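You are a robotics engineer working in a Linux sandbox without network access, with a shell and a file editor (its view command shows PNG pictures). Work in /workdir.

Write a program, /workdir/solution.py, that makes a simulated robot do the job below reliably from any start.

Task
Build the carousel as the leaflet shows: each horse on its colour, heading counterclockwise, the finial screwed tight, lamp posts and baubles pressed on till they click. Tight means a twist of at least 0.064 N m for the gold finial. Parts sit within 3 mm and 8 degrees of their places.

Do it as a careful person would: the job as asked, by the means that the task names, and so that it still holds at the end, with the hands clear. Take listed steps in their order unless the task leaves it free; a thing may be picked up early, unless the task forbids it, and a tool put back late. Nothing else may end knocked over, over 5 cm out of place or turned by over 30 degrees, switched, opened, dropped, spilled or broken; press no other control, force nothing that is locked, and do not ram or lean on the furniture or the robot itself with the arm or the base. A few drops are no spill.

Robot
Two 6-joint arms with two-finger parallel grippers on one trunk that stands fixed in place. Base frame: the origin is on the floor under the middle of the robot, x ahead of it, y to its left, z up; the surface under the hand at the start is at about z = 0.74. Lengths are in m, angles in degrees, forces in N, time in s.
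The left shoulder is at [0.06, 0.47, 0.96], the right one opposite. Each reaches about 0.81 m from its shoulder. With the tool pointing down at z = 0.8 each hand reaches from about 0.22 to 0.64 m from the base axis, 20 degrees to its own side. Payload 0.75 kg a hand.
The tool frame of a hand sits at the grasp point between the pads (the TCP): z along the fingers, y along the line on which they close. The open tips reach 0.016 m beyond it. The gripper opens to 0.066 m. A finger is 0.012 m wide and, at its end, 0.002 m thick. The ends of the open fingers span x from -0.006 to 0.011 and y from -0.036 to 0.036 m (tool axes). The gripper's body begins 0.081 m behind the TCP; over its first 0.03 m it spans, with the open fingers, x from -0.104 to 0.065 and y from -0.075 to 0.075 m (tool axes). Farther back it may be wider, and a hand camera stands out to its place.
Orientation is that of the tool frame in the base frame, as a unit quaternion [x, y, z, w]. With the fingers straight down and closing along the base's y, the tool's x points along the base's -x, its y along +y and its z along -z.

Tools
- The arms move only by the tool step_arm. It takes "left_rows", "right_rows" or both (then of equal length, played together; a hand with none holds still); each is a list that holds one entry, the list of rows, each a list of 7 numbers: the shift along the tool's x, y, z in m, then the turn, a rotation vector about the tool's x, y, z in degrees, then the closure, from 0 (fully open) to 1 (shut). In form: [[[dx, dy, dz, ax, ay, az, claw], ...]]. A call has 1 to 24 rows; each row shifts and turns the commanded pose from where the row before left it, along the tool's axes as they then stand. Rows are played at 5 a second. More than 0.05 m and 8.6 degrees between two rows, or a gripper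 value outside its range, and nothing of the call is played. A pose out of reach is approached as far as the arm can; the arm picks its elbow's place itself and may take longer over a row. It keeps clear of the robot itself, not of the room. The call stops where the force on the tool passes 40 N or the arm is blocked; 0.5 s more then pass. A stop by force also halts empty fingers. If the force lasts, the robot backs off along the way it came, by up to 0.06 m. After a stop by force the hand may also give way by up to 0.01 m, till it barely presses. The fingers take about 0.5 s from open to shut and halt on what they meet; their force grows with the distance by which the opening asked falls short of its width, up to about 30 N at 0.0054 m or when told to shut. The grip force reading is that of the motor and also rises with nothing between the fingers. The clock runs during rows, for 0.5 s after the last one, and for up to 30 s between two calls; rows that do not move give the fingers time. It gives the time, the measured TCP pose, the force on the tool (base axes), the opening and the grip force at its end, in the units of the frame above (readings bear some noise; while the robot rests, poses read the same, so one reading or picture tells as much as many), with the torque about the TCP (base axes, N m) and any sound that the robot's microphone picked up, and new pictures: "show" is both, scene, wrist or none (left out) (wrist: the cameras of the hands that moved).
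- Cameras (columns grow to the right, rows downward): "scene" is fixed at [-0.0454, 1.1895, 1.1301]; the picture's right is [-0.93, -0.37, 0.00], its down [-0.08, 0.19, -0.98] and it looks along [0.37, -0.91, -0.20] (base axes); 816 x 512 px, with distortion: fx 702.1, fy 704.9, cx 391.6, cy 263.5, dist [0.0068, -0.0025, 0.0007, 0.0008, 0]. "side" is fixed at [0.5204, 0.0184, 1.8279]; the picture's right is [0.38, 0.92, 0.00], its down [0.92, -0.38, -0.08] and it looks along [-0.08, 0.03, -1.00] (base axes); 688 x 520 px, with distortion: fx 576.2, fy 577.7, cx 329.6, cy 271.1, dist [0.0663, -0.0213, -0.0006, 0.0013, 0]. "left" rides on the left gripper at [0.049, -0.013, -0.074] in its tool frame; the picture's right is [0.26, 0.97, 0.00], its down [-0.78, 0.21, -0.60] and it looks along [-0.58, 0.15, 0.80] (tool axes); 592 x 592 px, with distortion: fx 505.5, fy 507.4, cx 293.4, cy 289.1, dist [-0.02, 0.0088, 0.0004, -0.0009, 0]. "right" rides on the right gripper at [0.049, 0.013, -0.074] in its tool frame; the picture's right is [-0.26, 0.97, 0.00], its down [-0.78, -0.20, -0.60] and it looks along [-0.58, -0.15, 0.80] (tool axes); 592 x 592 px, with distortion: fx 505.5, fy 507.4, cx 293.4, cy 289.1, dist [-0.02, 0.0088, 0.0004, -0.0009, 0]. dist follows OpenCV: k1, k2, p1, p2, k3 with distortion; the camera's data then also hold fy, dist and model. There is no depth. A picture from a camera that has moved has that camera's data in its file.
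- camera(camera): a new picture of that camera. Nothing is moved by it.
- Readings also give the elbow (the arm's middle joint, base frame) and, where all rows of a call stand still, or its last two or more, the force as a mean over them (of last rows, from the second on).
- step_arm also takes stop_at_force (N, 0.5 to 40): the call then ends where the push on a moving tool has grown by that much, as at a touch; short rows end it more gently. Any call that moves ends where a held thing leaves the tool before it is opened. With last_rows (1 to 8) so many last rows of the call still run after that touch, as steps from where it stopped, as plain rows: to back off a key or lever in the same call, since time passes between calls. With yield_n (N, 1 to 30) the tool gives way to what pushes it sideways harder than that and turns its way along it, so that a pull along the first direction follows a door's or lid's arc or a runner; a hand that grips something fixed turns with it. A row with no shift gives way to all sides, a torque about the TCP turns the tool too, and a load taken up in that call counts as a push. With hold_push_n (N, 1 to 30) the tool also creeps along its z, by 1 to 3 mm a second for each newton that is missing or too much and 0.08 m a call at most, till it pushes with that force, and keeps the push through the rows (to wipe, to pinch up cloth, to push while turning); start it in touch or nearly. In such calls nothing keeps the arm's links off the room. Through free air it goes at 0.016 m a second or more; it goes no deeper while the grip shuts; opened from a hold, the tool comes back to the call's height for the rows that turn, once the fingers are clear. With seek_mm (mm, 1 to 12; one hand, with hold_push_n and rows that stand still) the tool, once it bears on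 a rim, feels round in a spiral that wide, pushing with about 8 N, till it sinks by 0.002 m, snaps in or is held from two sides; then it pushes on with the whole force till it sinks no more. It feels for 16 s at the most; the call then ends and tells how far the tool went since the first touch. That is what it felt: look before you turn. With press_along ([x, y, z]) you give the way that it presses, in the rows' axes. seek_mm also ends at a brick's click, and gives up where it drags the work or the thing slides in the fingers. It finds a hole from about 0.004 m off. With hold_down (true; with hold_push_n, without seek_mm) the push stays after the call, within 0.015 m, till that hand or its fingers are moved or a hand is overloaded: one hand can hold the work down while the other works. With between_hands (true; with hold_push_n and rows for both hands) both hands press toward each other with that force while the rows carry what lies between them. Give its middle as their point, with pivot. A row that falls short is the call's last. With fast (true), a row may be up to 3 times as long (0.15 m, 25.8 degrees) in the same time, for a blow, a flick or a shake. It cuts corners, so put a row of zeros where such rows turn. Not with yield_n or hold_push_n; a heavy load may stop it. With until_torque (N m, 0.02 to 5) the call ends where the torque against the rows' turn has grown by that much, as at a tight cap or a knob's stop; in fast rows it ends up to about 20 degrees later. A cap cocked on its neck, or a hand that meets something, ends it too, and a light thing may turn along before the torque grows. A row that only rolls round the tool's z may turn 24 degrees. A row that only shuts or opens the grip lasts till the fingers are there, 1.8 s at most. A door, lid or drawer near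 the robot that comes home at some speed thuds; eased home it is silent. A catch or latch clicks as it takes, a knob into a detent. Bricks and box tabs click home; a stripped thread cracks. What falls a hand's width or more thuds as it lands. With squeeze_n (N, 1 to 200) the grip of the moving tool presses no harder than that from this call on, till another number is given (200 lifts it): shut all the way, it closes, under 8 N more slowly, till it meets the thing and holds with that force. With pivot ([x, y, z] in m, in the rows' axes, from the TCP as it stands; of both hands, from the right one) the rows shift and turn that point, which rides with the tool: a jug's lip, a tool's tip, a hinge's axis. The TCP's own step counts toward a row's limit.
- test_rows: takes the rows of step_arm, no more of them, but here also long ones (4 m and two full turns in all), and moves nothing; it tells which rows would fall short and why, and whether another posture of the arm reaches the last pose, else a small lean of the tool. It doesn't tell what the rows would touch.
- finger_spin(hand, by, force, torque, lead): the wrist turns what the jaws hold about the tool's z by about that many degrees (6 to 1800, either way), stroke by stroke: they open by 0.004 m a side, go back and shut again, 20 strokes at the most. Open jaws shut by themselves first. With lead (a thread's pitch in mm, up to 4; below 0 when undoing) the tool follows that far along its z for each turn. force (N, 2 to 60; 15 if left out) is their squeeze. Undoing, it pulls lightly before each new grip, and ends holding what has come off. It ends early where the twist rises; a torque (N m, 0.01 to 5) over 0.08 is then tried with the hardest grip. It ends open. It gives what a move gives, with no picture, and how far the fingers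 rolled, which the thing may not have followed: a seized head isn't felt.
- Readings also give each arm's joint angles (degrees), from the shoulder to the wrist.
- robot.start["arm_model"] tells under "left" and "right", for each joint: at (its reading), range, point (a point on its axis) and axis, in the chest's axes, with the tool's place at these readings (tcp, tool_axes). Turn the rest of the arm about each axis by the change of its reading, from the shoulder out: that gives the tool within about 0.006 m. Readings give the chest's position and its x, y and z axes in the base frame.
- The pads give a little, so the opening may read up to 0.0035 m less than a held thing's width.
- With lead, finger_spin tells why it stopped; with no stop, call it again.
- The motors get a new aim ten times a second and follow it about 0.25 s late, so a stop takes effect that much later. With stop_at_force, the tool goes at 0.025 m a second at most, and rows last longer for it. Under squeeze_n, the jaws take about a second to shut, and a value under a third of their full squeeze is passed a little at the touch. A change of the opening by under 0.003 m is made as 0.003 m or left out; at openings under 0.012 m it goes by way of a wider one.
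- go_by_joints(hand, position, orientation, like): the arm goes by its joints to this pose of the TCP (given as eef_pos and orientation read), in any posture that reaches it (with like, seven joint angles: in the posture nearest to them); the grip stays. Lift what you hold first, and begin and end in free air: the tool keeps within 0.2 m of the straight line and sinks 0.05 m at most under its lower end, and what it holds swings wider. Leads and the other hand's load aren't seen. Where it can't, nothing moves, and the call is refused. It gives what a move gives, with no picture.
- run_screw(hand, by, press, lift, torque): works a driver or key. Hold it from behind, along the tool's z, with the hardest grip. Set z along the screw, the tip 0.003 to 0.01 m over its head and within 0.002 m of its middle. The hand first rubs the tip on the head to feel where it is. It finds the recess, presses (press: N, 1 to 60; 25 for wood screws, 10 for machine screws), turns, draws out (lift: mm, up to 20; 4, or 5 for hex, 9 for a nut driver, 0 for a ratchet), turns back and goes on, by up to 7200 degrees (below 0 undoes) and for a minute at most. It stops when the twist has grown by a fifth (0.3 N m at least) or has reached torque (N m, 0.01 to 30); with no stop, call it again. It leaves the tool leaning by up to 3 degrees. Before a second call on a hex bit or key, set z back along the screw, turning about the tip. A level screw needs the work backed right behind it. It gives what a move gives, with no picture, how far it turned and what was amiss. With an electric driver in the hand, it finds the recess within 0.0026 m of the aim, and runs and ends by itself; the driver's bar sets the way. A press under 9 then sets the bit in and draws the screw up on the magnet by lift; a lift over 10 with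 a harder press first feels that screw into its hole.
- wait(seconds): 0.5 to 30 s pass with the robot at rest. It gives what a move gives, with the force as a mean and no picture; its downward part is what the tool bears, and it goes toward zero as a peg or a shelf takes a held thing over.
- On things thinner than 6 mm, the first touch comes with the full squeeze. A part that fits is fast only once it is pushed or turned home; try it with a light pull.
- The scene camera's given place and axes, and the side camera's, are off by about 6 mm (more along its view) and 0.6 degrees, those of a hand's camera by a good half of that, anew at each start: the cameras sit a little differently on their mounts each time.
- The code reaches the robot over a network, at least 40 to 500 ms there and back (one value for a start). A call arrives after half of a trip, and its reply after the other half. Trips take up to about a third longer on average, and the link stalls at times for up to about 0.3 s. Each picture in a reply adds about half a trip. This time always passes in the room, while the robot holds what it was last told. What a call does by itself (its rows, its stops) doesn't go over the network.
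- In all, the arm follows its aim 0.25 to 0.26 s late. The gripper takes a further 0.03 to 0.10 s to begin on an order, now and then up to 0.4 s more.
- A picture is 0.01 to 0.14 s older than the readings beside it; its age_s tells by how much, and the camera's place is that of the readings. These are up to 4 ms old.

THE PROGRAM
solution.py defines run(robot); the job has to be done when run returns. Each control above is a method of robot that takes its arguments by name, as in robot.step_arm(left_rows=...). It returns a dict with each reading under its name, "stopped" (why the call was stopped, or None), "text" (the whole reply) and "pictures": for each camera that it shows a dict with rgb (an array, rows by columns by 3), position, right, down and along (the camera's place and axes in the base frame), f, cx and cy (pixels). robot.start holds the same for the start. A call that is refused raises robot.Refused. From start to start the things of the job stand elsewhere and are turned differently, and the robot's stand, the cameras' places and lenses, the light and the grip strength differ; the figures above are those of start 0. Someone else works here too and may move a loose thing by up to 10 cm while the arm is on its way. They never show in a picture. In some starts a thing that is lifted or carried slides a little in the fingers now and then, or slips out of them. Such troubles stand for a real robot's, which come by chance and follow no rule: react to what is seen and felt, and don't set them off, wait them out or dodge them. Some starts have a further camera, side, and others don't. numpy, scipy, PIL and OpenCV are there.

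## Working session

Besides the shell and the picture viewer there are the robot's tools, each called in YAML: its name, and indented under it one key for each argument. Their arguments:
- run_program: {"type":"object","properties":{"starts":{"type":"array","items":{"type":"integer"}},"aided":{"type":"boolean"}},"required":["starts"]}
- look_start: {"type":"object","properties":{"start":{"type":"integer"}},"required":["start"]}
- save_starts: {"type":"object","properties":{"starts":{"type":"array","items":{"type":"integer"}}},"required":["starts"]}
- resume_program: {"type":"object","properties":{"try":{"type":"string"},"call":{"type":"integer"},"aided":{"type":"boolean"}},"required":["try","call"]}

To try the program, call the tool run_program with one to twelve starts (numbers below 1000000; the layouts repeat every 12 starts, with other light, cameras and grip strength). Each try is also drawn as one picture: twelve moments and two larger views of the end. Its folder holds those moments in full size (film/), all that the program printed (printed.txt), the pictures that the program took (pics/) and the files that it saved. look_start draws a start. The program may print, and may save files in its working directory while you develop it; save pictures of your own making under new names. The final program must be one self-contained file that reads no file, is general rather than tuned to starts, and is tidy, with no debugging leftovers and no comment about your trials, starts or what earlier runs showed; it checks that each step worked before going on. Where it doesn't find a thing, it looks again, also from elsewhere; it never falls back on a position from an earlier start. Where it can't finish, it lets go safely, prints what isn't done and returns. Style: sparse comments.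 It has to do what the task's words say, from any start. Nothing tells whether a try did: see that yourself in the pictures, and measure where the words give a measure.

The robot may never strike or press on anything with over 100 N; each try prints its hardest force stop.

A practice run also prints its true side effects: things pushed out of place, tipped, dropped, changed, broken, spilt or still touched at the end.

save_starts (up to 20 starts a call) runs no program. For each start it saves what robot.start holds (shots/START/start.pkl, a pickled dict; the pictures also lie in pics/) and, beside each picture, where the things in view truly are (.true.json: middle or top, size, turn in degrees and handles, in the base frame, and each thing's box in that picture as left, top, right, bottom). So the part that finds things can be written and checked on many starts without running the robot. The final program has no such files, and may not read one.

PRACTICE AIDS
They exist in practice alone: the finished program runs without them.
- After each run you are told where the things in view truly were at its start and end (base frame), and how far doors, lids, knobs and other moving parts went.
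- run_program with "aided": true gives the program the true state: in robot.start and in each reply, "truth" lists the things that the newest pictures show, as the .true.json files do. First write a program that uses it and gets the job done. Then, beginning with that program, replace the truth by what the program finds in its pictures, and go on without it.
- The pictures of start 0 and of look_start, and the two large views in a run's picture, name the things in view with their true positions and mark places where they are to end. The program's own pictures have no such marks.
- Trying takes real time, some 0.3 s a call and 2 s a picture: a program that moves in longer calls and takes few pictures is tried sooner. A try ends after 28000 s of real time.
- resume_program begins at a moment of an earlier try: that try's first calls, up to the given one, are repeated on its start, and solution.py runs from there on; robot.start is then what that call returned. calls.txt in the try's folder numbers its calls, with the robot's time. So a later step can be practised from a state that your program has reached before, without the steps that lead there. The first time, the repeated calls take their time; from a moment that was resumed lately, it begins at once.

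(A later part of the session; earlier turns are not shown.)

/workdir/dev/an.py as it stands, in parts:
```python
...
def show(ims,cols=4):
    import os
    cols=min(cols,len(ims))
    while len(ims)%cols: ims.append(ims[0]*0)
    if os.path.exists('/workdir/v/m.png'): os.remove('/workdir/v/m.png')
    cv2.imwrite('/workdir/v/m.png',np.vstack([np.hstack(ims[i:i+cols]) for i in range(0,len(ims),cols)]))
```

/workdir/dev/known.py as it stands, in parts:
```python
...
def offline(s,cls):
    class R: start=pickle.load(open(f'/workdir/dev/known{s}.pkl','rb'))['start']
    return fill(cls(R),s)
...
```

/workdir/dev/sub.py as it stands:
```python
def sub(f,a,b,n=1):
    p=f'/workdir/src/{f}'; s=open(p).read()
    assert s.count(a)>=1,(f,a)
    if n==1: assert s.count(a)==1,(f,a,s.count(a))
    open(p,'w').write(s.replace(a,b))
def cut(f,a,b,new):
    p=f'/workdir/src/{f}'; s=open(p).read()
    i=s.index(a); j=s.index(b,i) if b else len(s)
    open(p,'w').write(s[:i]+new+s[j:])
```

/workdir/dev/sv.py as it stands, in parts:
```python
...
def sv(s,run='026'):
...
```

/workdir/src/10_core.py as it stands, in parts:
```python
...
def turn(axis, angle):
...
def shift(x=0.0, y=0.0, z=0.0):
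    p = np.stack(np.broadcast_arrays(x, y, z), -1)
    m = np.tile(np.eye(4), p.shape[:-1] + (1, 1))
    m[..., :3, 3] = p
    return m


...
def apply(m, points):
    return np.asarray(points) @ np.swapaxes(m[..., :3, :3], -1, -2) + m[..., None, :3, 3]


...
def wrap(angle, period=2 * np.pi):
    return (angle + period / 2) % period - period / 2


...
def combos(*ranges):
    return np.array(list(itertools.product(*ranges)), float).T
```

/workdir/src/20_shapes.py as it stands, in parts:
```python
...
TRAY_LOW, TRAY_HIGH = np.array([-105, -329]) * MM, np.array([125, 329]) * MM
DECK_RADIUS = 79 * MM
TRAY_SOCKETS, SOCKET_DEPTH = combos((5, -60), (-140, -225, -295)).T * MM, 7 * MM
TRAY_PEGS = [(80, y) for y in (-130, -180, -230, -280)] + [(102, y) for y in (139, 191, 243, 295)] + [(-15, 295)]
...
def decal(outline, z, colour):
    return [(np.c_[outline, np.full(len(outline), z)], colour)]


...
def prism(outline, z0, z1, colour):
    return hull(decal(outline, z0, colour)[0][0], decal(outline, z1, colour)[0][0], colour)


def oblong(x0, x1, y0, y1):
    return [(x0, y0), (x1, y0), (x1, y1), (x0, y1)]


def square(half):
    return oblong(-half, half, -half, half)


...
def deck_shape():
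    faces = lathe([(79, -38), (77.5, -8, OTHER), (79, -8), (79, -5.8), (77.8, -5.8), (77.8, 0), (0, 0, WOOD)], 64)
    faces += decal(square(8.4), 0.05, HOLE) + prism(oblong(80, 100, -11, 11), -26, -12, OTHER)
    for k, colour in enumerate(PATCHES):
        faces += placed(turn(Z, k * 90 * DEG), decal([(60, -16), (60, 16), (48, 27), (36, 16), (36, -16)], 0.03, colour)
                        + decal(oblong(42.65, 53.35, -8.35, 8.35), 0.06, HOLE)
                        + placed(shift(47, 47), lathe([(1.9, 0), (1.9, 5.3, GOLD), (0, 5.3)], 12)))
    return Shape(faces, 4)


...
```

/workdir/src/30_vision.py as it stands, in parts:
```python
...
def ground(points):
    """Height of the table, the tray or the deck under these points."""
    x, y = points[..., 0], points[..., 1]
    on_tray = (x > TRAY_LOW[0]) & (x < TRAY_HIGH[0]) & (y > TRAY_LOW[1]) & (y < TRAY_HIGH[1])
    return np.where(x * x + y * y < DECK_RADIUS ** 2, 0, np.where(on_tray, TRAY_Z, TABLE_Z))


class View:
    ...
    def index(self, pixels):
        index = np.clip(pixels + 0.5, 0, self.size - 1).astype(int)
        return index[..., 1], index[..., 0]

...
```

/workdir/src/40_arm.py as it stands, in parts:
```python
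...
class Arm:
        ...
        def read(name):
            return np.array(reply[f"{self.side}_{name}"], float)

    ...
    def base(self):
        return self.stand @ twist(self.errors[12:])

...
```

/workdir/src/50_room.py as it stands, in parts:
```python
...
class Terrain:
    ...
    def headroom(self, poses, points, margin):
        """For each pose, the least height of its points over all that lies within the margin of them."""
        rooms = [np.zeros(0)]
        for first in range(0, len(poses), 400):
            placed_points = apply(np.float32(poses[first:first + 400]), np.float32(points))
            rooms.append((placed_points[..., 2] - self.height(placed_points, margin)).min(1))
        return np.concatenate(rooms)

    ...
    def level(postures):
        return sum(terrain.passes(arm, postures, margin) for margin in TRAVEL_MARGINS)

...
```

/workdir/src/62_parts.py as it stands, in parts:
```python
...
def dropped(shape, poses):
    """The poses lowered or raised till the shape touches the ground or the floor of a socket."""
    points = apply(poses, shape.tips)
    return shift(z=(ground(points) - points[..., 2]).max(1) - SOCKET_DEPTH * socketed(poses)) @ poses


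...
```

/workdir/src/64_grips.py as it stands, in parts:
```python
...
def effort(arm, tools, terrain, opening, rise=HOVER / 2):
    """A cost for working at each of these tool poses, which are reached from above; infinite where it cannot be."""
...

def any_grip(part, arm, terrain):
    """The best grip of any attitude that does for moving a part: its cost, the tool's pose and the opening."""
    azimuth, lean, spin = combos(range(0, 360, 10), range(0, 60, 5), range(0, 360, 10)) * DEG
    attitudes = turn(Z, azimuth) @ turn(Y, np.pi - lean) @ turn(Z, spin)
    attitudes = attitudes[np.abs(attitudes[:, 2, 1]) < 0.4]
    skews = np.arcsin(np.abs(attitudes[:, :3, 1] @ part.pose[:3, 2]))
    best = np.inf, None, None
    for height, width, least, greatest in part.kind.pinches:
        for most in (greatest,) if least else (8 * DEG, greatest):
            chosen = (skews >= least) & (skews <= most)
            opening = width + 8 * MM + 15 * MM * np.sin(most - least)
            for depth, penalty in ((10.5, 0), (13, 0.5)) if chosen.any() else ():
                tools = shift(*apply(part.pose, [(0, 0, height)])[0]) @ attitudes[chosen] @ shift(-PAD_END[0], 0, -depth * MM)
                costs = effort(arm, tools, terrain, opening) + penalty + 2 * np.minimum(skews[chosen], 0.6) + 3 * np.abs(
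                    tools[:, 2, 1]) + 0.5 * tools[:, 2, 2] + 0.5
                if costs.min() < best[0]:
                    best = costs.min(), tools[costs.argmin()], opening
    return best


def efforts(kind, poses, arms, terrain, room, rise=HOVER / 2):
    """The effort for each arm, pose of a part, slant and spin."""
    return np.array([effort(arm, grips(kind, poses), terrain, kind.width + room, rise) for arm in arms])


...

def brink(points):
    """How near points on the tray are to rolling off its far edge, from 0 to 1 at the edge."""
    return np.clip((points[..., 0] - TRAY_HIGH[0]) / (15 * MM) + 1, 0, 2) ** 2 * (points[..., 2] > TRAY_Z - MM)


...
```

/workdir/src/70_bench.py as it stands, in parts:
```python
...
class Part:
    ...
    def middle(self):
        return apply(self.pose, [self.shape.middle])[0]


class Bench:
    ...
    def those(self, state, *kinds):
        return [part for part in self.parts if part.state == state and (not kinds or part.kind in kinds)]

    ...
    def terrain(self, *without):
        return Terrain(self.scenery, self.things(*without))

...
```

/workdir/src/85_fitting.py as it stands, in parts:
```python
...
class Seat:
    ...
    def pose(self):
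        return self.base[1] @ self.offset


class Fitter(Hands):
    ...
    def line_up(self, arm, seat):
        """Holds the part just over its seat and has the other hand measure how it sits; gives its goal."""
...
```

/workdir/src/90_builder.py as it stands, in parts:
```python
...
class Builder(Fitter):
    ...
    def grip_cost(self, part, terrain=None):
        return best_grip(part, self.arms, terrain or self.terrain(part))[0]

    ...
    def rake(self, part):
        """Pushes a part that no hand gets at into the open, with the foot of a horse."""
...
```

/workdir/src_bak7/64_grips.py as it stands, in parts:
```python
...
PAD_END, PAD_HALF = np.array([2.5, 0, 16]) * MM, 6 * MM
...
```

View /workdir/v/m.png

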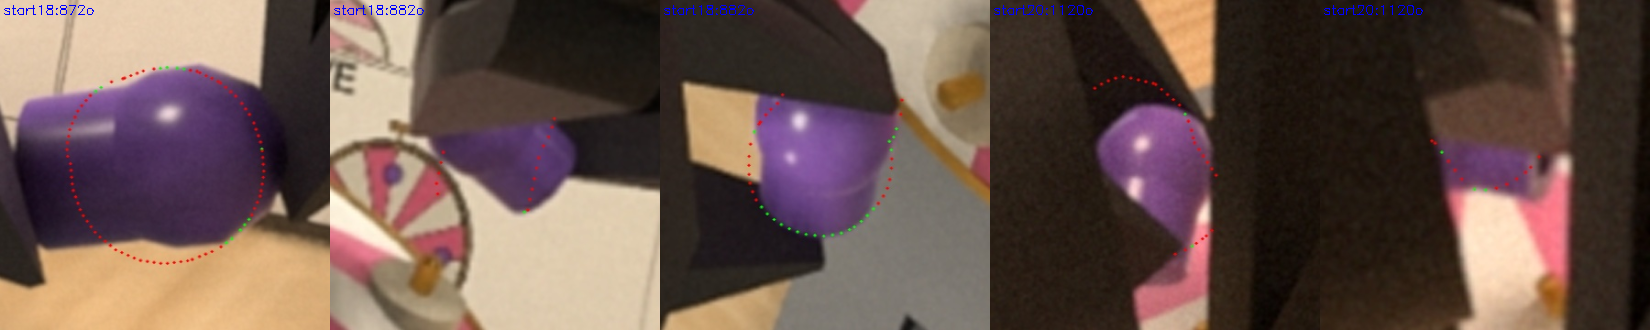

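```bash
cd /workdir; cp -r src src_bak8
cd dev; cat sub.py; python3 - <<'E'
from sub import *
sub('20_shapes','''    faces += decal(square(8.4), 0.05, HOLE) + prism(oblong(80, 100, -11, 11), -26, -12, OTHER)
''','''    faces += decal(square(8.4), 0.05, HOLE)
    faces += prism(oblong(85, 94, -10, 10), -21.5, -18, OTHER) + prism(oblong(78, 85, -2, 2), -21.5, -18, OTHER)
''')
sub('20_shapes','''DECK_RADIUS = 79 * MM
''','''DECK_RADIUS, KEY_SPOT = 79 * MM, np.array([90, 0]) * MM
''')
cut('64_grips','def any_grip(','def efforts(','''def attitudes(azimuths, leans, spins):
    """Turns of the tool in which its fingers close about level."""
    azimuth, lean, spin = combos(azimuths, leans, spins) * DEG
    poses = turn(Z, azimuth) @ turn(Y, np.pi - lean) @ turn(Z, spin)
    return poses[np.abs(poses[:, 2, 1]) < 0.4]


def odd_grips(part, turns, depths):
    """Yields sets of grips with these turns that do for moving a part: tool poses, their opening and their costs."""
    skews = np.arcsin(np.abs(turns[:, :3, 1] @ part.pose[:3, 2]))
    for height, width, least, greatest in part.kind.pinches:
        for most, depth in itertools.product((greatest,) if least else (8 * DEG, greatest), depths):
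            chosen = (skews >= least) & (skews <= most)
            tools = shift(*apply(part.pose, [(0, 0, height)])[0]) @ turns[chosen] @ shift(-PAD_END[0], 0, -depth * MM)
            costs = 2 * np.minimum(skews[chosen], 0.6) + 3 * np.abs(tools[:, 2, 1]) + 0.5 * tools[:, 2, 2] + 0.2 * depth - 1.6
            if len(tools):
                yield tools, width + 8 * MM + 15 * MM * np.sin(most - least), costs


def any_grip(part, arm, terrain):
    """The best of the odd grips: its cost, the tool's pose and the opening."""
    best = np.inf, None, None
    turns = attitudes(range(0, 360, 10), range(0, 60, 5), range(0, 360, 10))
    for tools, opening, costs in odd_grips(part, turns, (10.5, 13)):
        costs = costs + effort(arm, tools, terrain, opening)
        if costs.min() < best[0]:
            best = costs.min(), tools[costs.argmin()], opening
    return best


''')
s=open('/workdir/src/64_grips.py').read(); s=s[:s.index('\n\ndef brink(')]; open('/workdir/src/64_grips.py','w').write(s)
open('/workdir/src/66_raking.py','w').write('''
# ---------------------------------------------------------------- pushing parts out of corners

PUSH_LENGTHS = np.array([12, 22, 34]) * MM
PUSH_GRID = combos(*[np.arange(-36, 37) * 4 * MM] * 2).T
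RAKE_GAP, RAKE_HALVES = 4 * MM, np.array([8, 5]) * MM


class Raking:
    """Plans the pushes that bring a part to where a hand gets at it, from every spot near it.

    A bauble goes where it is pushed; the other parts roll square to their axis or slide along it."""

    def __init__(self, part, arms, terrain):
        self.part, self.terrain = part, terrain
        points = apply(part.pose, part.shape.points[:200])
        self.body = points - np.r_[part.middle[:2], points[:, 2].min()]
        spots = part.middle[:2] + PUSH_GRID[np.argsort(norm(PUSH_GRID, axis=1))]
        spots = np.c_[spots, ground(spots)]
        bodies = spots[:, None] + self.body
        sunk = (terrain.height(bodies, 0) > bodies[..., 2] + 2.5 * MM) & (norm(bodies[..., :2] - KEY_SPOT, axis=2) > 13 * MM)
        self.spots = spots[np.r_[True, ~sunk[1:].any(1) & (spots[1:, 2] < 0)]]
        self.axle = part.kind is not BAUBLE and abs(part.pose[2, 2]) < 0.8
        self.headings = np.arctan2(*part.pose[1::-1, 2]) + np.arange(0, 360, 90 if self.axle else 15) * DEG
        self.ways = turn(Z, self.headings)[:, :3, :3]
        self.backs = RAKE_GAP - (self.body @ self.ways[:, :, 0].T).min(0)
        ends, tolls = self.outcomes()
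        worth = 10 * np.min([norm(self.spots[:, :2] - arm.base[:2, 3], axis=1) for arm in arms], 0) + 14 * ~self.easy(arms)
        blocked = np.where(self.roomy(), 0, np.inf)
        for _ in range(12):
            costs = tolls + worth[ends].mean(0)
            worth = np.minimum(worth, (costs + blocked).min((1, 2)))
        self.worth, self.costs = worth, costs[0]

    def outcomes(self):
        """For each stray, spot, heading and length of a push the spot where it ends, and what the push costs."""
        spots, tree = self.spots, cKDTree(self.spots[:, :2])
        moves = self.ways[:, None, :, 0] * PUSH_LENGTHS[:, None]
        strays = turn(Z, np.array([-1, 0, 1]) * (6 if self.axle else 13) * DEG)[:, :2, :2] * [[[1]], [[1.15]], [[1]]]
        rubs, ends = tree.query(spots[:, None, None, :2] + (moves[..., :2] @ strays[:, None])[:, None])
        halfway = tree.query(spots[:, None, None, :2] + moves[..., :2] / 2)[0]
        soles = self.body[self.body[:, 2] < 1.5 * MM]
        perched = (ground(spots[:, None] + soles) != spots[:, 2:]).mean(1)
        falls = spots[:, None, None, 2] - spots[ends, 2]
        tolls = np.maximum(rubs + halfway - 5.6 * MM, 0) / (2 * MM) + 4 * perched[ends] + 5 * (falls > 0) + 30 * (falls < 0)
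        return ends, 1 + tolls.mean(0)

    def roomy(self):
        """For each spot, heading and length, whether there seems to be room for the rake's foot."""
        aside, share = combos((-4, 0, 4), (0, 0.5, 1)).reshape(2, 3, 3, 1, 1)
        along = share * (PUSH_LENGTHS + RAKE_GAP) - self.backs[:, None] - RAKE_HALVES[1]
        feet = along[..., None] * self.ways[:, None, :, 0] + aside[..., None] * MM * self.ways[:, None, :, 1]
        feet = self.spots[:, None, None, None, None] + feet
        return (self.terrain.height(feet, 9 * MM) < feet[..., 2] + 3 * MM).all(2).any(1)

    def easy(self, arms):
        """For each spot, whether a hand would get at the part there."""
        offsets = self.spots - self.spots[0]
        probes = offsets[(np.abs(wrap(offsets[:, :2], 12 * MM)) < MM).all(1)]
        good = np.zeros(len(probes), bool)
        turns = attitudes(self.headings[0] / DEG + np.arange(0, 360, 22.5), (20, 35, 47), (0, 180))
        for arm, (tools, opening, costs) in itertools.product(arms, odd_grips(self.part, turns, [10.5])):
            costs = costs + effort(arm, shift(*probes[~good].T)[:, None] @ tools, self.terrain, opening)
            good[~good] = costs.min(1) < 3.5
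        return good[cKDTree(probes).query(offsets, 2)[1]].all(1)

    def pushes(self, rake):
        """The best next pushes with the foot of the shape `rake`: its first poses, their shifts and their costs."""
        heading, length, quarter, aside = combos(range(len(self.ways)), range(3), range(4), (-15, -5, -2, 0, 2, 5, 15))
        heading, length, sideways = heading.astype(int), length.astype(int), quarter.astype(int) % 2
        starts = shift(*self.spots[0]) @ turn(Z, self.headings[heading]) @ shift(
            -self.backs[heading] - RAKE_HALVES[sideways], aside * MM, RAKE_GAP) @ turn(Z, quarter * 90 * DEG)
        shifts = self.ways[heading, :, 0] * (PUSH_LENGTHS[length, None] + RAKE_GAP)
        good = np.abs(aside) * MM < RAKE_HALVES[1 - sideways] - 2.5 * MM + 15 * MM * self.axle * (heading % 2)
        for share in np.linspace(0, 1, 5):
            good[good] = self.terrain.headroom(shift(*share * shifts[good].T) @ starts[good], rake.points, 3 * MM) > MM
        costs = 4 * self.costs[heading, length] + 0.8 * (1 - sideways) + 0.1 * np.abs(aside)
        good &= costs < costs[good].min(initial=np.inf) + 5
        return starts[good], shifts[good], costs[good]
''')
E
cat t22.py | head -30; cat known.py | head -40
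```

```text
def sub(f,a,b,n=1):
    p=f'/workdir/src/{f}'; s=open(p).read()
    assert s.count(a)>=1,(f,a)
    if n==1: assert s.count(a)==1,(f,a,s.count(a))
    open(p,'w').write(s.replace(a,b))
def cut(f,a,b,new):
    p=f'/workdir/src/{f}'; s=open(p).read()
    i=s.index(a); j=s.index(b,i) if b else len(s)
    open(p,'w').write(s[:i]+new+s[j:])
from known import *
import re
az,le,ro=combos(range(0,360,8),range(0,75,4),range(0,360,10))*DEG
ORI=turn(Z,az)@turn(Y,np.pi-le)@turn(Z,ro); ok=np.abs(ORI[:,2,1])<.65; ORI,az,le,ro=ORI[ok],az[ok],le[ok],ro[ok]
def anygrip(b,p,T,room=6*MM):
    k=p.kind; ax=p.pose[:3,2]; out=[]
    C={POST:[(35,13.4,25),(39,13.4,25),(31,13.4,25),(4,13.6,25),(19,4.6,10)],BAUBLE:[(14.3,16.3,90),(4,14,15)],FINIAL:[(6,24,20),(22,15.6,40)]}[k]
    for a in b.arms:
      for h,w,dm in C:
        c=apply(p.pose,[[0,0,h*MM]])[0]; d=np.arcsin(np.abs(ORI[:,:3,1]@ax))
        for px,pz in ((2.5,10),(2.5,13.5),(-1.5,13.5),(6.5,13.5)):
            sel=np.flatnonzero(d<dm*DEG); tools=shift(*c)@ORI[sel]@shift(-px*MM,0,-pz*MM); q=a.joints(tools)+a.errors[:6]
            q2=q.copy(); q2[:,2]=np.where(q[:,2]>22*DEG,np.maximum(q[:,2],30*DEG),q[:,2]); g=np.isfinite(strain(q2)); sel,tools=sel[g],tools[g]
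            if not len(sel): continue
            W=np.maximum(w*MM/np.cos(np.minimum(d[sel],.6))+.012*np.tan(np.minimum(d[sel],.6)),0) if dm<90 else np.where(d[sel]<.5,w*MM,.031)
            for op in np.unique(np.ceil(W/.003)*.003):
                m=np.ceil(W/.003)*.003==op; tl=tools[m]; s2=sel[m]; F=np.r_[TIP_POINTS,FINGER_POINTS]+(0,(op+room)/2-.001,0); F=np.r_[F,F*(1,-1,1)]
                g=T.headroom(tl,FINGER.vertices[FINGER.vertices[:,2]>0]*1+(0,op/2,0),0)>-.004; tl,s2=tl[g],s2[g]
                if not len(tl): continue
                g=T.headroom(tl,BODY_POINTS,.003)>0; tl,s2=tl[g],s2[g]
                for i,mg in enumerate((0,1.5,3,4.5)):
                    if not len(tl): break
                    r=T.headroom(tl,F,mg*MM)
                    if i==0: out.append((min(r.max()/MM,0),a.side[0],h,px,pz,*(np.array([az,le,ro])[:,s2[r.argmax()]]/DEG).round().astype(int),0))
                    g=r>-.0005; tl,s2=tl[g],s2[g]
                    if len(tl): out.append((mg,a.side[0],h,px,pz,*(np.array([az,le,ro])[:,s2[0]]/DEG).round().astype(int),len(tl)))
    return max(out,key=lambda o:(o[0],o[-1])) if out else None
for s in map(int,sys.argv[1:]):
    b=offline(s,Bench)
    for p in b.parts:
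from gt import *
def prep(s):
    b=bench(f'010_start{s}'); G=pickle.load(open(f'/workdir/dev/gt{s}.pkl','rb'))
    for v in b.views: v.cover([(DECK,np.eye(4))])
    b.map_scenery(poll(SEARCH_AREA,b.views,[WOOD,GREY]),[p for t,p in G if 'canopy' in t['name']][0])
    pickle.dump(dict(scenery=b.scenery,clutter=b.clutter,cal=[(a.stand,a.bracket,a.errors,a.sightings,a.whites) for a in b.arms],parts=[(t['name'],p) for t,p in G],key=b.robot.start['left_eef_pos'],start=b.robot.start),open(f'/workdir/dev/known{s}.pkl','wb'))
def fill(b,s):
    K=pickle.load(open(f'/workdir/dev/known{s}.pkl','rb')); b.scenery,b.clutter=K['scenery'],K['clutter']
    for a,c in zip(b.arms,K['cal']): a.stand,a.bracket,a.errors,a.sightings,a.whites=c
    b.scenery=np.float32(np.maximum(b.scenery,b.platform()))
    b.parts=[Part(KINDS[n]) for n,p in K['parts']]; b.layout=s
    for part,(n,p) in zip(b.parts,K['parts']): part.pose,part.state=levelled(part.kind,p),LOOSE
    return b
def offline(s,cls):
    class R: start=pickle.load(open(f'/workdir/dev/known{s}.pkl','rb'))['start']
    return fill(cls(R),s)
if __name__=='__main__':
    keys={}
    for s in range(12): prep(s); keys[s]=pickle.load(open(f'known{s}.pkl','rb'))['key']
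    json.dump({k:list(map(float,v)) for k,v in keys.items()},open('keys.json','w')); print(keys)Traceback (most recent call last):
  File "<stdin>", line 2, in <module>
  File "/workdir/dev/sub.py", line 2, in sub
    p=f'/workdir/src/{f}'; s=open(p).read()
                             ~~~~^^^
FileNotFoundError: [Errno 2] No such file or directory: '/workdir/src/20_shapes'
```

```bash
cd /workdir/dev; sed -i "s|p=f'/workdir/src/{f}';|p=f'/workdir/src/{f}'+'.py'*(f[-3:]!='.py');|" sub.py
cat > ../src/66_raking.py <<'E'

# ---------------------------------------------------------------- pushing parts out of corners

PUSH_LENGTHS = np.array([12, 22, 34]) * MM
PUSH_GRID = combos(*[np.arange(-36, 37) * 4 * MM] * 2).T
RAKE_GAP, RAKE_HALVES = 4 * MM, np.array([8, 5]) * MM


class Raking:
    """Plans the pushes that bring a part to where a hand gets at it, from every spot near it.

    A bauble goes where it is pushed; the other parts roll square to their axis or slide along it."""

    def __init__(self, part, arms, terrain):
        self.part, self.terrain = part, terrain
        points = apply(part.pose, part.shape.points[:150])
        self.body = points - np.r_[part.middle[:2], points[:, 2].min()]
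        spots = part.middle[:2] + PUSH_GRID[np.argsort(norm(PUSH_GRID, axis=1))]
        spots = np.c_[spots, ground(spots)]
        bodies = np.float32(spots[:, None]) + np.float32(self.body)
        sunk = (terrain.height(bodies, 0) > bodies[..., 2] + 2.5 * MM) & (norm(bodies[..., :2] - KEY_SPOT, axis=2) > 13 * MM)
        self.spots = spots[np.r_[True, ~sunk[1:].any(1) & (spots[1:, 2] < 0)]]
        self.axle = part.kind is not BAUBLE and abs(part.pose[2, 2]) < 0.8
        self.headings = np.arctan2(*part.pose[1::-1, 2]) * self.axle + np.arange(0, 360, 90 if self.axle else 15) * DEG
        self.ahead, self.aside = np.moveaxis(turn(Z, self.headings)[:, None, :3, :2], -1, 0)
        self.backs = RAKE_GAP - (self.body @ self.ahead[:, 0].T).min(0)
        ends, tolls = self.outcomes()
        blocked = np.where(self.roomy(), 0, np.inf)
        distance = np.min([norm(self.spots[:, :2] - arm.base[:2, 3], axis=1) for arm in arms], 0)
        self.worth = 10 * distance + 14 * ~self.easy(arms)
        for _ in range(12):
            self.costs = tolls + self.worth[ends].mean(0)
            self.worth = np.minimum(self.worth, (self.costs + blocked).min((1, 2)))

    def outcomes(self):
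        """For each stray, spot, heading and length of a push the spot where it ends, and what the push costs."""
        spots, tree = self.spots, cKDTree(self.spots[:, :2])
        moves = self.ahead[..., :2] * PUSH_LENGTHS[:, None]
        strays = turn(Z, np.array([-1, 0, 1]) * (6 if self.axle else 13) * DEG)[:, :2, :2] * [[[1]], [[1.15]], [[1]]]
        rubs, ends = tree.query(spots[:, None, None, :2] + (moves @ strays[:, None])[:, None])
        halfway = tree.query(spots[:, None, None, :2] + moves / 2)[0]
        perched = (ground(spots[:, None] + self.body[self.body[:, 2] < 1.5 * MM]) != spots[:, 2:]).mean(1)
        falls = spots[:, None, None, 2] - spots[ends, 2]
        tolls = np.maximum(rubs + halfway - 5.6 * MM, 0) / (2 * MM) + 4 * perched[ends] + 5 * (falls > 0) + 30 * (falls < 0)
        return ends, 1 + tolls.mean(0)

    def roomy(self):
        """For each spot, heading and length, whether there seems to be room for the rake's foot."""
        def free(aside, share):
            along = share * (PUSH_LENGTHS + RAKE_GAP) - self.backs[:, None] - RAKE_HALVES[1]
            feet = self.spots[:, None, None] + along[..., None] * self.ahead + aside * MM * self.aside
            return self.terrain.height(feet, 9 * MM) < feet[..., 2] + 3 * MM

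        return np.any([free(aside, 0) & free(aside, 0.5) & free(aside, 1) for aside in (-4, 0, 4)], 0)

    def easy(self, arms):
        """For each spot, whether a hand would get at the part there."""
        offsets = self.spots - self.spots[0]
        probes = offsets[(np.abs(wrap(offsets[:, :2], 12 * MM)) < MM).all(1)]
        good = np.zeros(len(probes), bool)
        turns = attitudes(self.headings[0] / DEG + np.arange(0, 360, 22.5), (20, 35, 47), (0, 180))
        for arm, (tools, opening, costs) in itertools.product(arms, odd_grips(self.part, turns, [10.5])):
            costs = costs + effort(arm, shift(*probes[~good].T)[:, None] @ tools, self.terrain, opening)
            good[~good] = costs.min(1) < 3.5
        return good[cKDTree(probes).query(offsets, 2)[1]].all(1)

    def pushes(self, rake):
        """The best next pushes with the foot of the shape `rake`: its first poses, their shifts and their costs."""
        options = combos(range(len(self.headings)), range(len(PUSH_LENGTHS)), range(4), (-15, -5, -2, 0, 2, 5, 15))
        heading, length, quarter, aside = options.astype(int)
        broad = quarter % 2
        starts = shift(*self.spots[0]) @ turn(Z, self.headings[heading]) @ shift(
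            -self.backs[heading] - RAKE_HALVES[broad], aside * MM, RAKE_GAP) @ turn(Z, quarter * 90 * DEG)
        shifts = self.ahead[heading, 0] * (PUSH_LENGTHS[length, None] + RAKE_GAP)
        good = np.abs(aside) * MM < RAKE_HALVES[1 - broad] - 2.5 * MM + 15 * MM * self.axle * (heading % 2)
        for share in np.linspace(0, 1, 5):
            good[good] = self.terrain.headroom(shift(*share * shifts[good].T) @ starts[good], rake.points, 3 * MM) > MM
        costs = 4 * self.costs[0, heading, length] + 0.8 * (1 - broad) + 0.1 * np.abs(aside)
        good &= costs < costs[good].min(initial=np.inf) + 5
        return starts[good], shifts[good], costs[good]
E
cat > e1.py <<'E'
from sub import *
sub('20_shapes','''    faces += decal(square(8.4), 0.05, HOLE) + prism(oblong(80, 100, -11, 11), -26, -12, OTHER)
''','''    faces += decal(square(8.4), 0.05, HOLE)
    faces += prism(oblong(85, 94, -10, 10), -21.5, -18, OTHER) + prism(oblong(78, 85, -2, 2), -21.5, -18, OTHER)
''')
sub('20_shapes','DECK_RADIUS = 79 * MM\n','DECK_RADIUS, KEY_SPOT = 79 * MM, np.array([90, 0]) * MM\n')
cut('64_grips','def any_grip(','def efforts(','''def attitudes(azimuths, leans, spins):
    """Turns of the tool in which its fingers close about level."""
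    azimuth, lean, spin = combos(azimuths, leans, spins) * DEG
    poses = turn(Z, azimuth) @ turn(Y, np.pi - lean) @ turn(Z, spin)
    return poses[np.abs(poses[:, 2, 1]) < 0.4]


def odd_grips(part, turns, depths):
    """Yields sets of grips with these turns that do for moving a part: tool poses, their opening and their costs."""
    skews = np.arcsin(np.minimum(np.abs(turns[:, :3, 1] @ part.pose[:3, 2]), 1))
    for height, width, least, greatest in part.kind.pinches:
        for most, depth in itertools.product((greatest,) if least else (8 * DEG, greatest), depths):
            chosen = (skews >= least) & (skews <= most)
            tools = shift(*apply(part.pose, [(0, 0, height)])[0]) @ turns[chosen] @ shift(-PAD_END[0], 0, -depth * MM)
            costs = 2 * np.minimum(skews[chosen], 0.6) + 3 * np.abs(tools[:, 2, 1]) + 0.5 * tools[:, 2, 2] + 0.2 * depth - 1.6
            if len(tools):
                yield tools, width + 8 * MM + 15 * MM * np.sin(most - least), costs


def any_grip(part, arm, terrain):
    """The best of the odd grips: its cost, the tool's pose and the opening."""
    best = np.inf, None, None
    turns = attitudes(range(0, 360, 10), range(0, 60, 5), range(0, 360, 10))
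    for tools, opening, costs in odd_grips(part, turns, (10.5, 13)):
        costs = costs + effort(arm, tools, terrain, opening)
        if costs.min() < best[0]:
            best = costs.min(), tools[costs.argmin()], opening
    return best


''')
cut('64_grips','\n\ndef brink(',None,'')
E
python3 e1.py; cat lib.py | head -12
cat > t64.py <<'E'
"""raking plans in the ideal model"""
from known import *
import time
ims=[]
for s in map(int,sys.argv[1:]):
    b=offline(s,Builder)
    for p in b.parts:
        if p.kind in(POST,BAUBLE,FINIAL) and p.middle[0]>.06:
            c=b.grip_cost(p)
            if c<4.5: continue
            neigh=[n for n in b.those(LOOSE) if n is not p and norm(n.middle-p.middle)<.1 and b.grip_cost(n)<AWKWARD]
            for n in neigh: n.state=MISSING
            line='L%d %s (%d,%d) ax%d cost%.1f/%.1f:'%(s,p.kind.name,*p.middle[:2]/MM,np.arctan2(*p.pose[1::-1,2])/DEG,c,b.grip_cost(p)); keep=p.pose
            for i in range(9):
                if b.grip_cost(p)<5: break
                t=time.process_time(); R=Raking(p,b.arms,b.terrain(p)); st,sh,co=R.pushes(HORSES[0].shape); t=time.process_time()-t
                if not i:
                    im=np.zeros((73,73,3),np.uint8); ij=np.round((R.spots[:,:2]-R.spots[0,:2])/.004).astype(int)+36
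                    im[72-ij[:,0],72-ij[:,1]]=cv2.applyColorMap(np.uint8(np.clip((R.worth-6)*16,0,255))[:,None],cv2.COLORMAP_JET)[:,0]; im[36,36]=255
                    im=cv2.resize(im,None,fx=4,fy=4,interpolation=0); cv2.putText(im,line[:22],(3,14),0,.45,(255,255,255)); ims.append(im)
                if not len(st): line+=' NONE'; break
                k=co.argmin(); d=sh[k]*(1-RAKE_GAP/norm(sh[k])); p.pose=shift(*d)@p.pose; p.pose=dropped(p.shape,p.pose[None])[0]
                line+=' h%d/%d->(%d,%d)Q%.1f'%(np.arctan2(d[1],d[0])/DEG,norm(d)/MM+.5,*p.middle[:2]/MM,co[k]/4)
            print(line,'end%.1f'%b.grip_cost(p),'t%.1f'%t if i else '',flush=True); p.pose=keep
            for n in neigh: n.state=LOOSE
show_=[im for im in ims]; 
from an import show
show(ims,5)
E
time python3 t64.py 0 1 3 5 6 8 9 10 11
```

```text
import glob,sys,pickle,json,time
sys.path.insert(0,'/workdir'); sys.path.insert(0,'/workdir/dev')
from mont import mont
from logr import load
for _f in sorted(glob.glob('/workdir/src/[0-9]*.py')): exec(compile(open(_f).read(),_f,'exec'))
np.set_printoptions(suppress=True,linewidth=200,precision=2)
COLS=[(200,160,100),(120,120,120),(255,200,0),(255,255,255),(150,0,255),(0,200,160),(255,90,150),(0,0,0),(200,200,200),(0,0,255),(60,30,0)]
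def labelimg(v): return np.uint8(COLS)[ODDS[:PALE].argmax(0)[v.shades]]
def overlay(v,items,others=(),size=400,crop=True,reach=3,rot=True,pad=12):
    P=[]
    for sh,po in items:
        p,n,c=v.outline(sh,po,others,3)
L0 lamp post (128,-168) ax-34 costinf/inf: h-124/12->(121,-178)Q43.6 h-124/34->(102,-206)Q10.1 end2.0 t0.7
L0 bauble (104,-26) ax36 costinf/inf: h75/34->(112,6)Q8.9 end3.7 t1.1
L0 bauble (140,13) ax90 costinf/inf: h75/34->(149,46)Q9.0 end3.4 t1.1
L1 bauble (113,19) ax161 costinf/inf: h-105/22->(107,-2)Q10.0 h-90/34->(107,-36)Q8.6 end2.3 t1.1
L3 lamp post (110,-7) ax-61 costinf/inf: h118/22->(100,11)Q10.9 h118/12->(94,22)Q11.7 h-61/12->(100,11)Q11.1 h118/12->(94,22)Q11.7 h-61/12->(100,11)Q11.1 h118/12->(94,22)Q11.7 h-61/12->(100,11)Q11.1 h118/12->(94,22)Q11.7 h-61/12->(100,11)Q11.1 endinf t0.2
L5 lamp post (137,-84) ax-89 costinf/inf: h-89/34->(137,-118)Q19.9 h-89/34->(137,-152)Q10.3 h-89/34->(137,-186)Q9.3 end3.7 t0.3
L5 bauble (105,13) ax77 costinf/inf: h105/34->(97,46)Q9.0 h105/34->(88,79)Q7.8 end2.3 t0.7
L5 bauble (145,132) ax-145 cost5.6/5.6: h75/34->(154,165)Q8.7 end3.2 t0.7
L6 lamp post (118,66) ax37 cost5.5/5.5: h127/34->(97,93)Q8.1 end2.3 t0.3
L6 bauble (136,105) ax-67 costinf/inf: h90/22->(136,127)Q9.8 h90/22->(136,149)Q8.8 end4.3 t0.8
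L8 bauble (136,75) ax-98 costinf/inf: h90/22->(136,97)Q11.2 h90/22->(136,119)Q10.7 h90/22->(136,141)Q10.1 h90/12->(136,153)Q9.4 h90/12->(136,165)Q9.4 end4.7 t0.9
L9 bauble (116,27) ax118 costinf/inf: h135/34->(92,51)Q8.7 h105/34->(83,84)Q7.7 end0.2 t1.0
L10 lamp post (109,49) ax156 costinf/inf: h156/22->(89,57)Q10.7 h66/34->(102,89)Q10.4 h156/34->(71,102)Q9.0 end3.0 t0.3
L11 bauble (113,37) ax88 costinf/inf: h-90/34->(113,3)Q9.7 end4.9 t0.9
real	0m45.722s
user	0m42.359s
sys	0m0.718s
```

```bash
cd /workdir; wc -l src/*.py
```

```text
   109 src/10_core.py
   184 src/20_shapes.py
   246 src/30_vision.py
   283 src/40_arm.py
   165 src/50_room.py
    40 src/60_deck.py
   217 src/62_parts.py
   176 src/64_grips.py
    80 src/66_raking.py
   195 src/70_bench.py
   171 src/80_hands.py
   217 src/85_fitting.py
   191 src/90_builder.py
  2274 total
```

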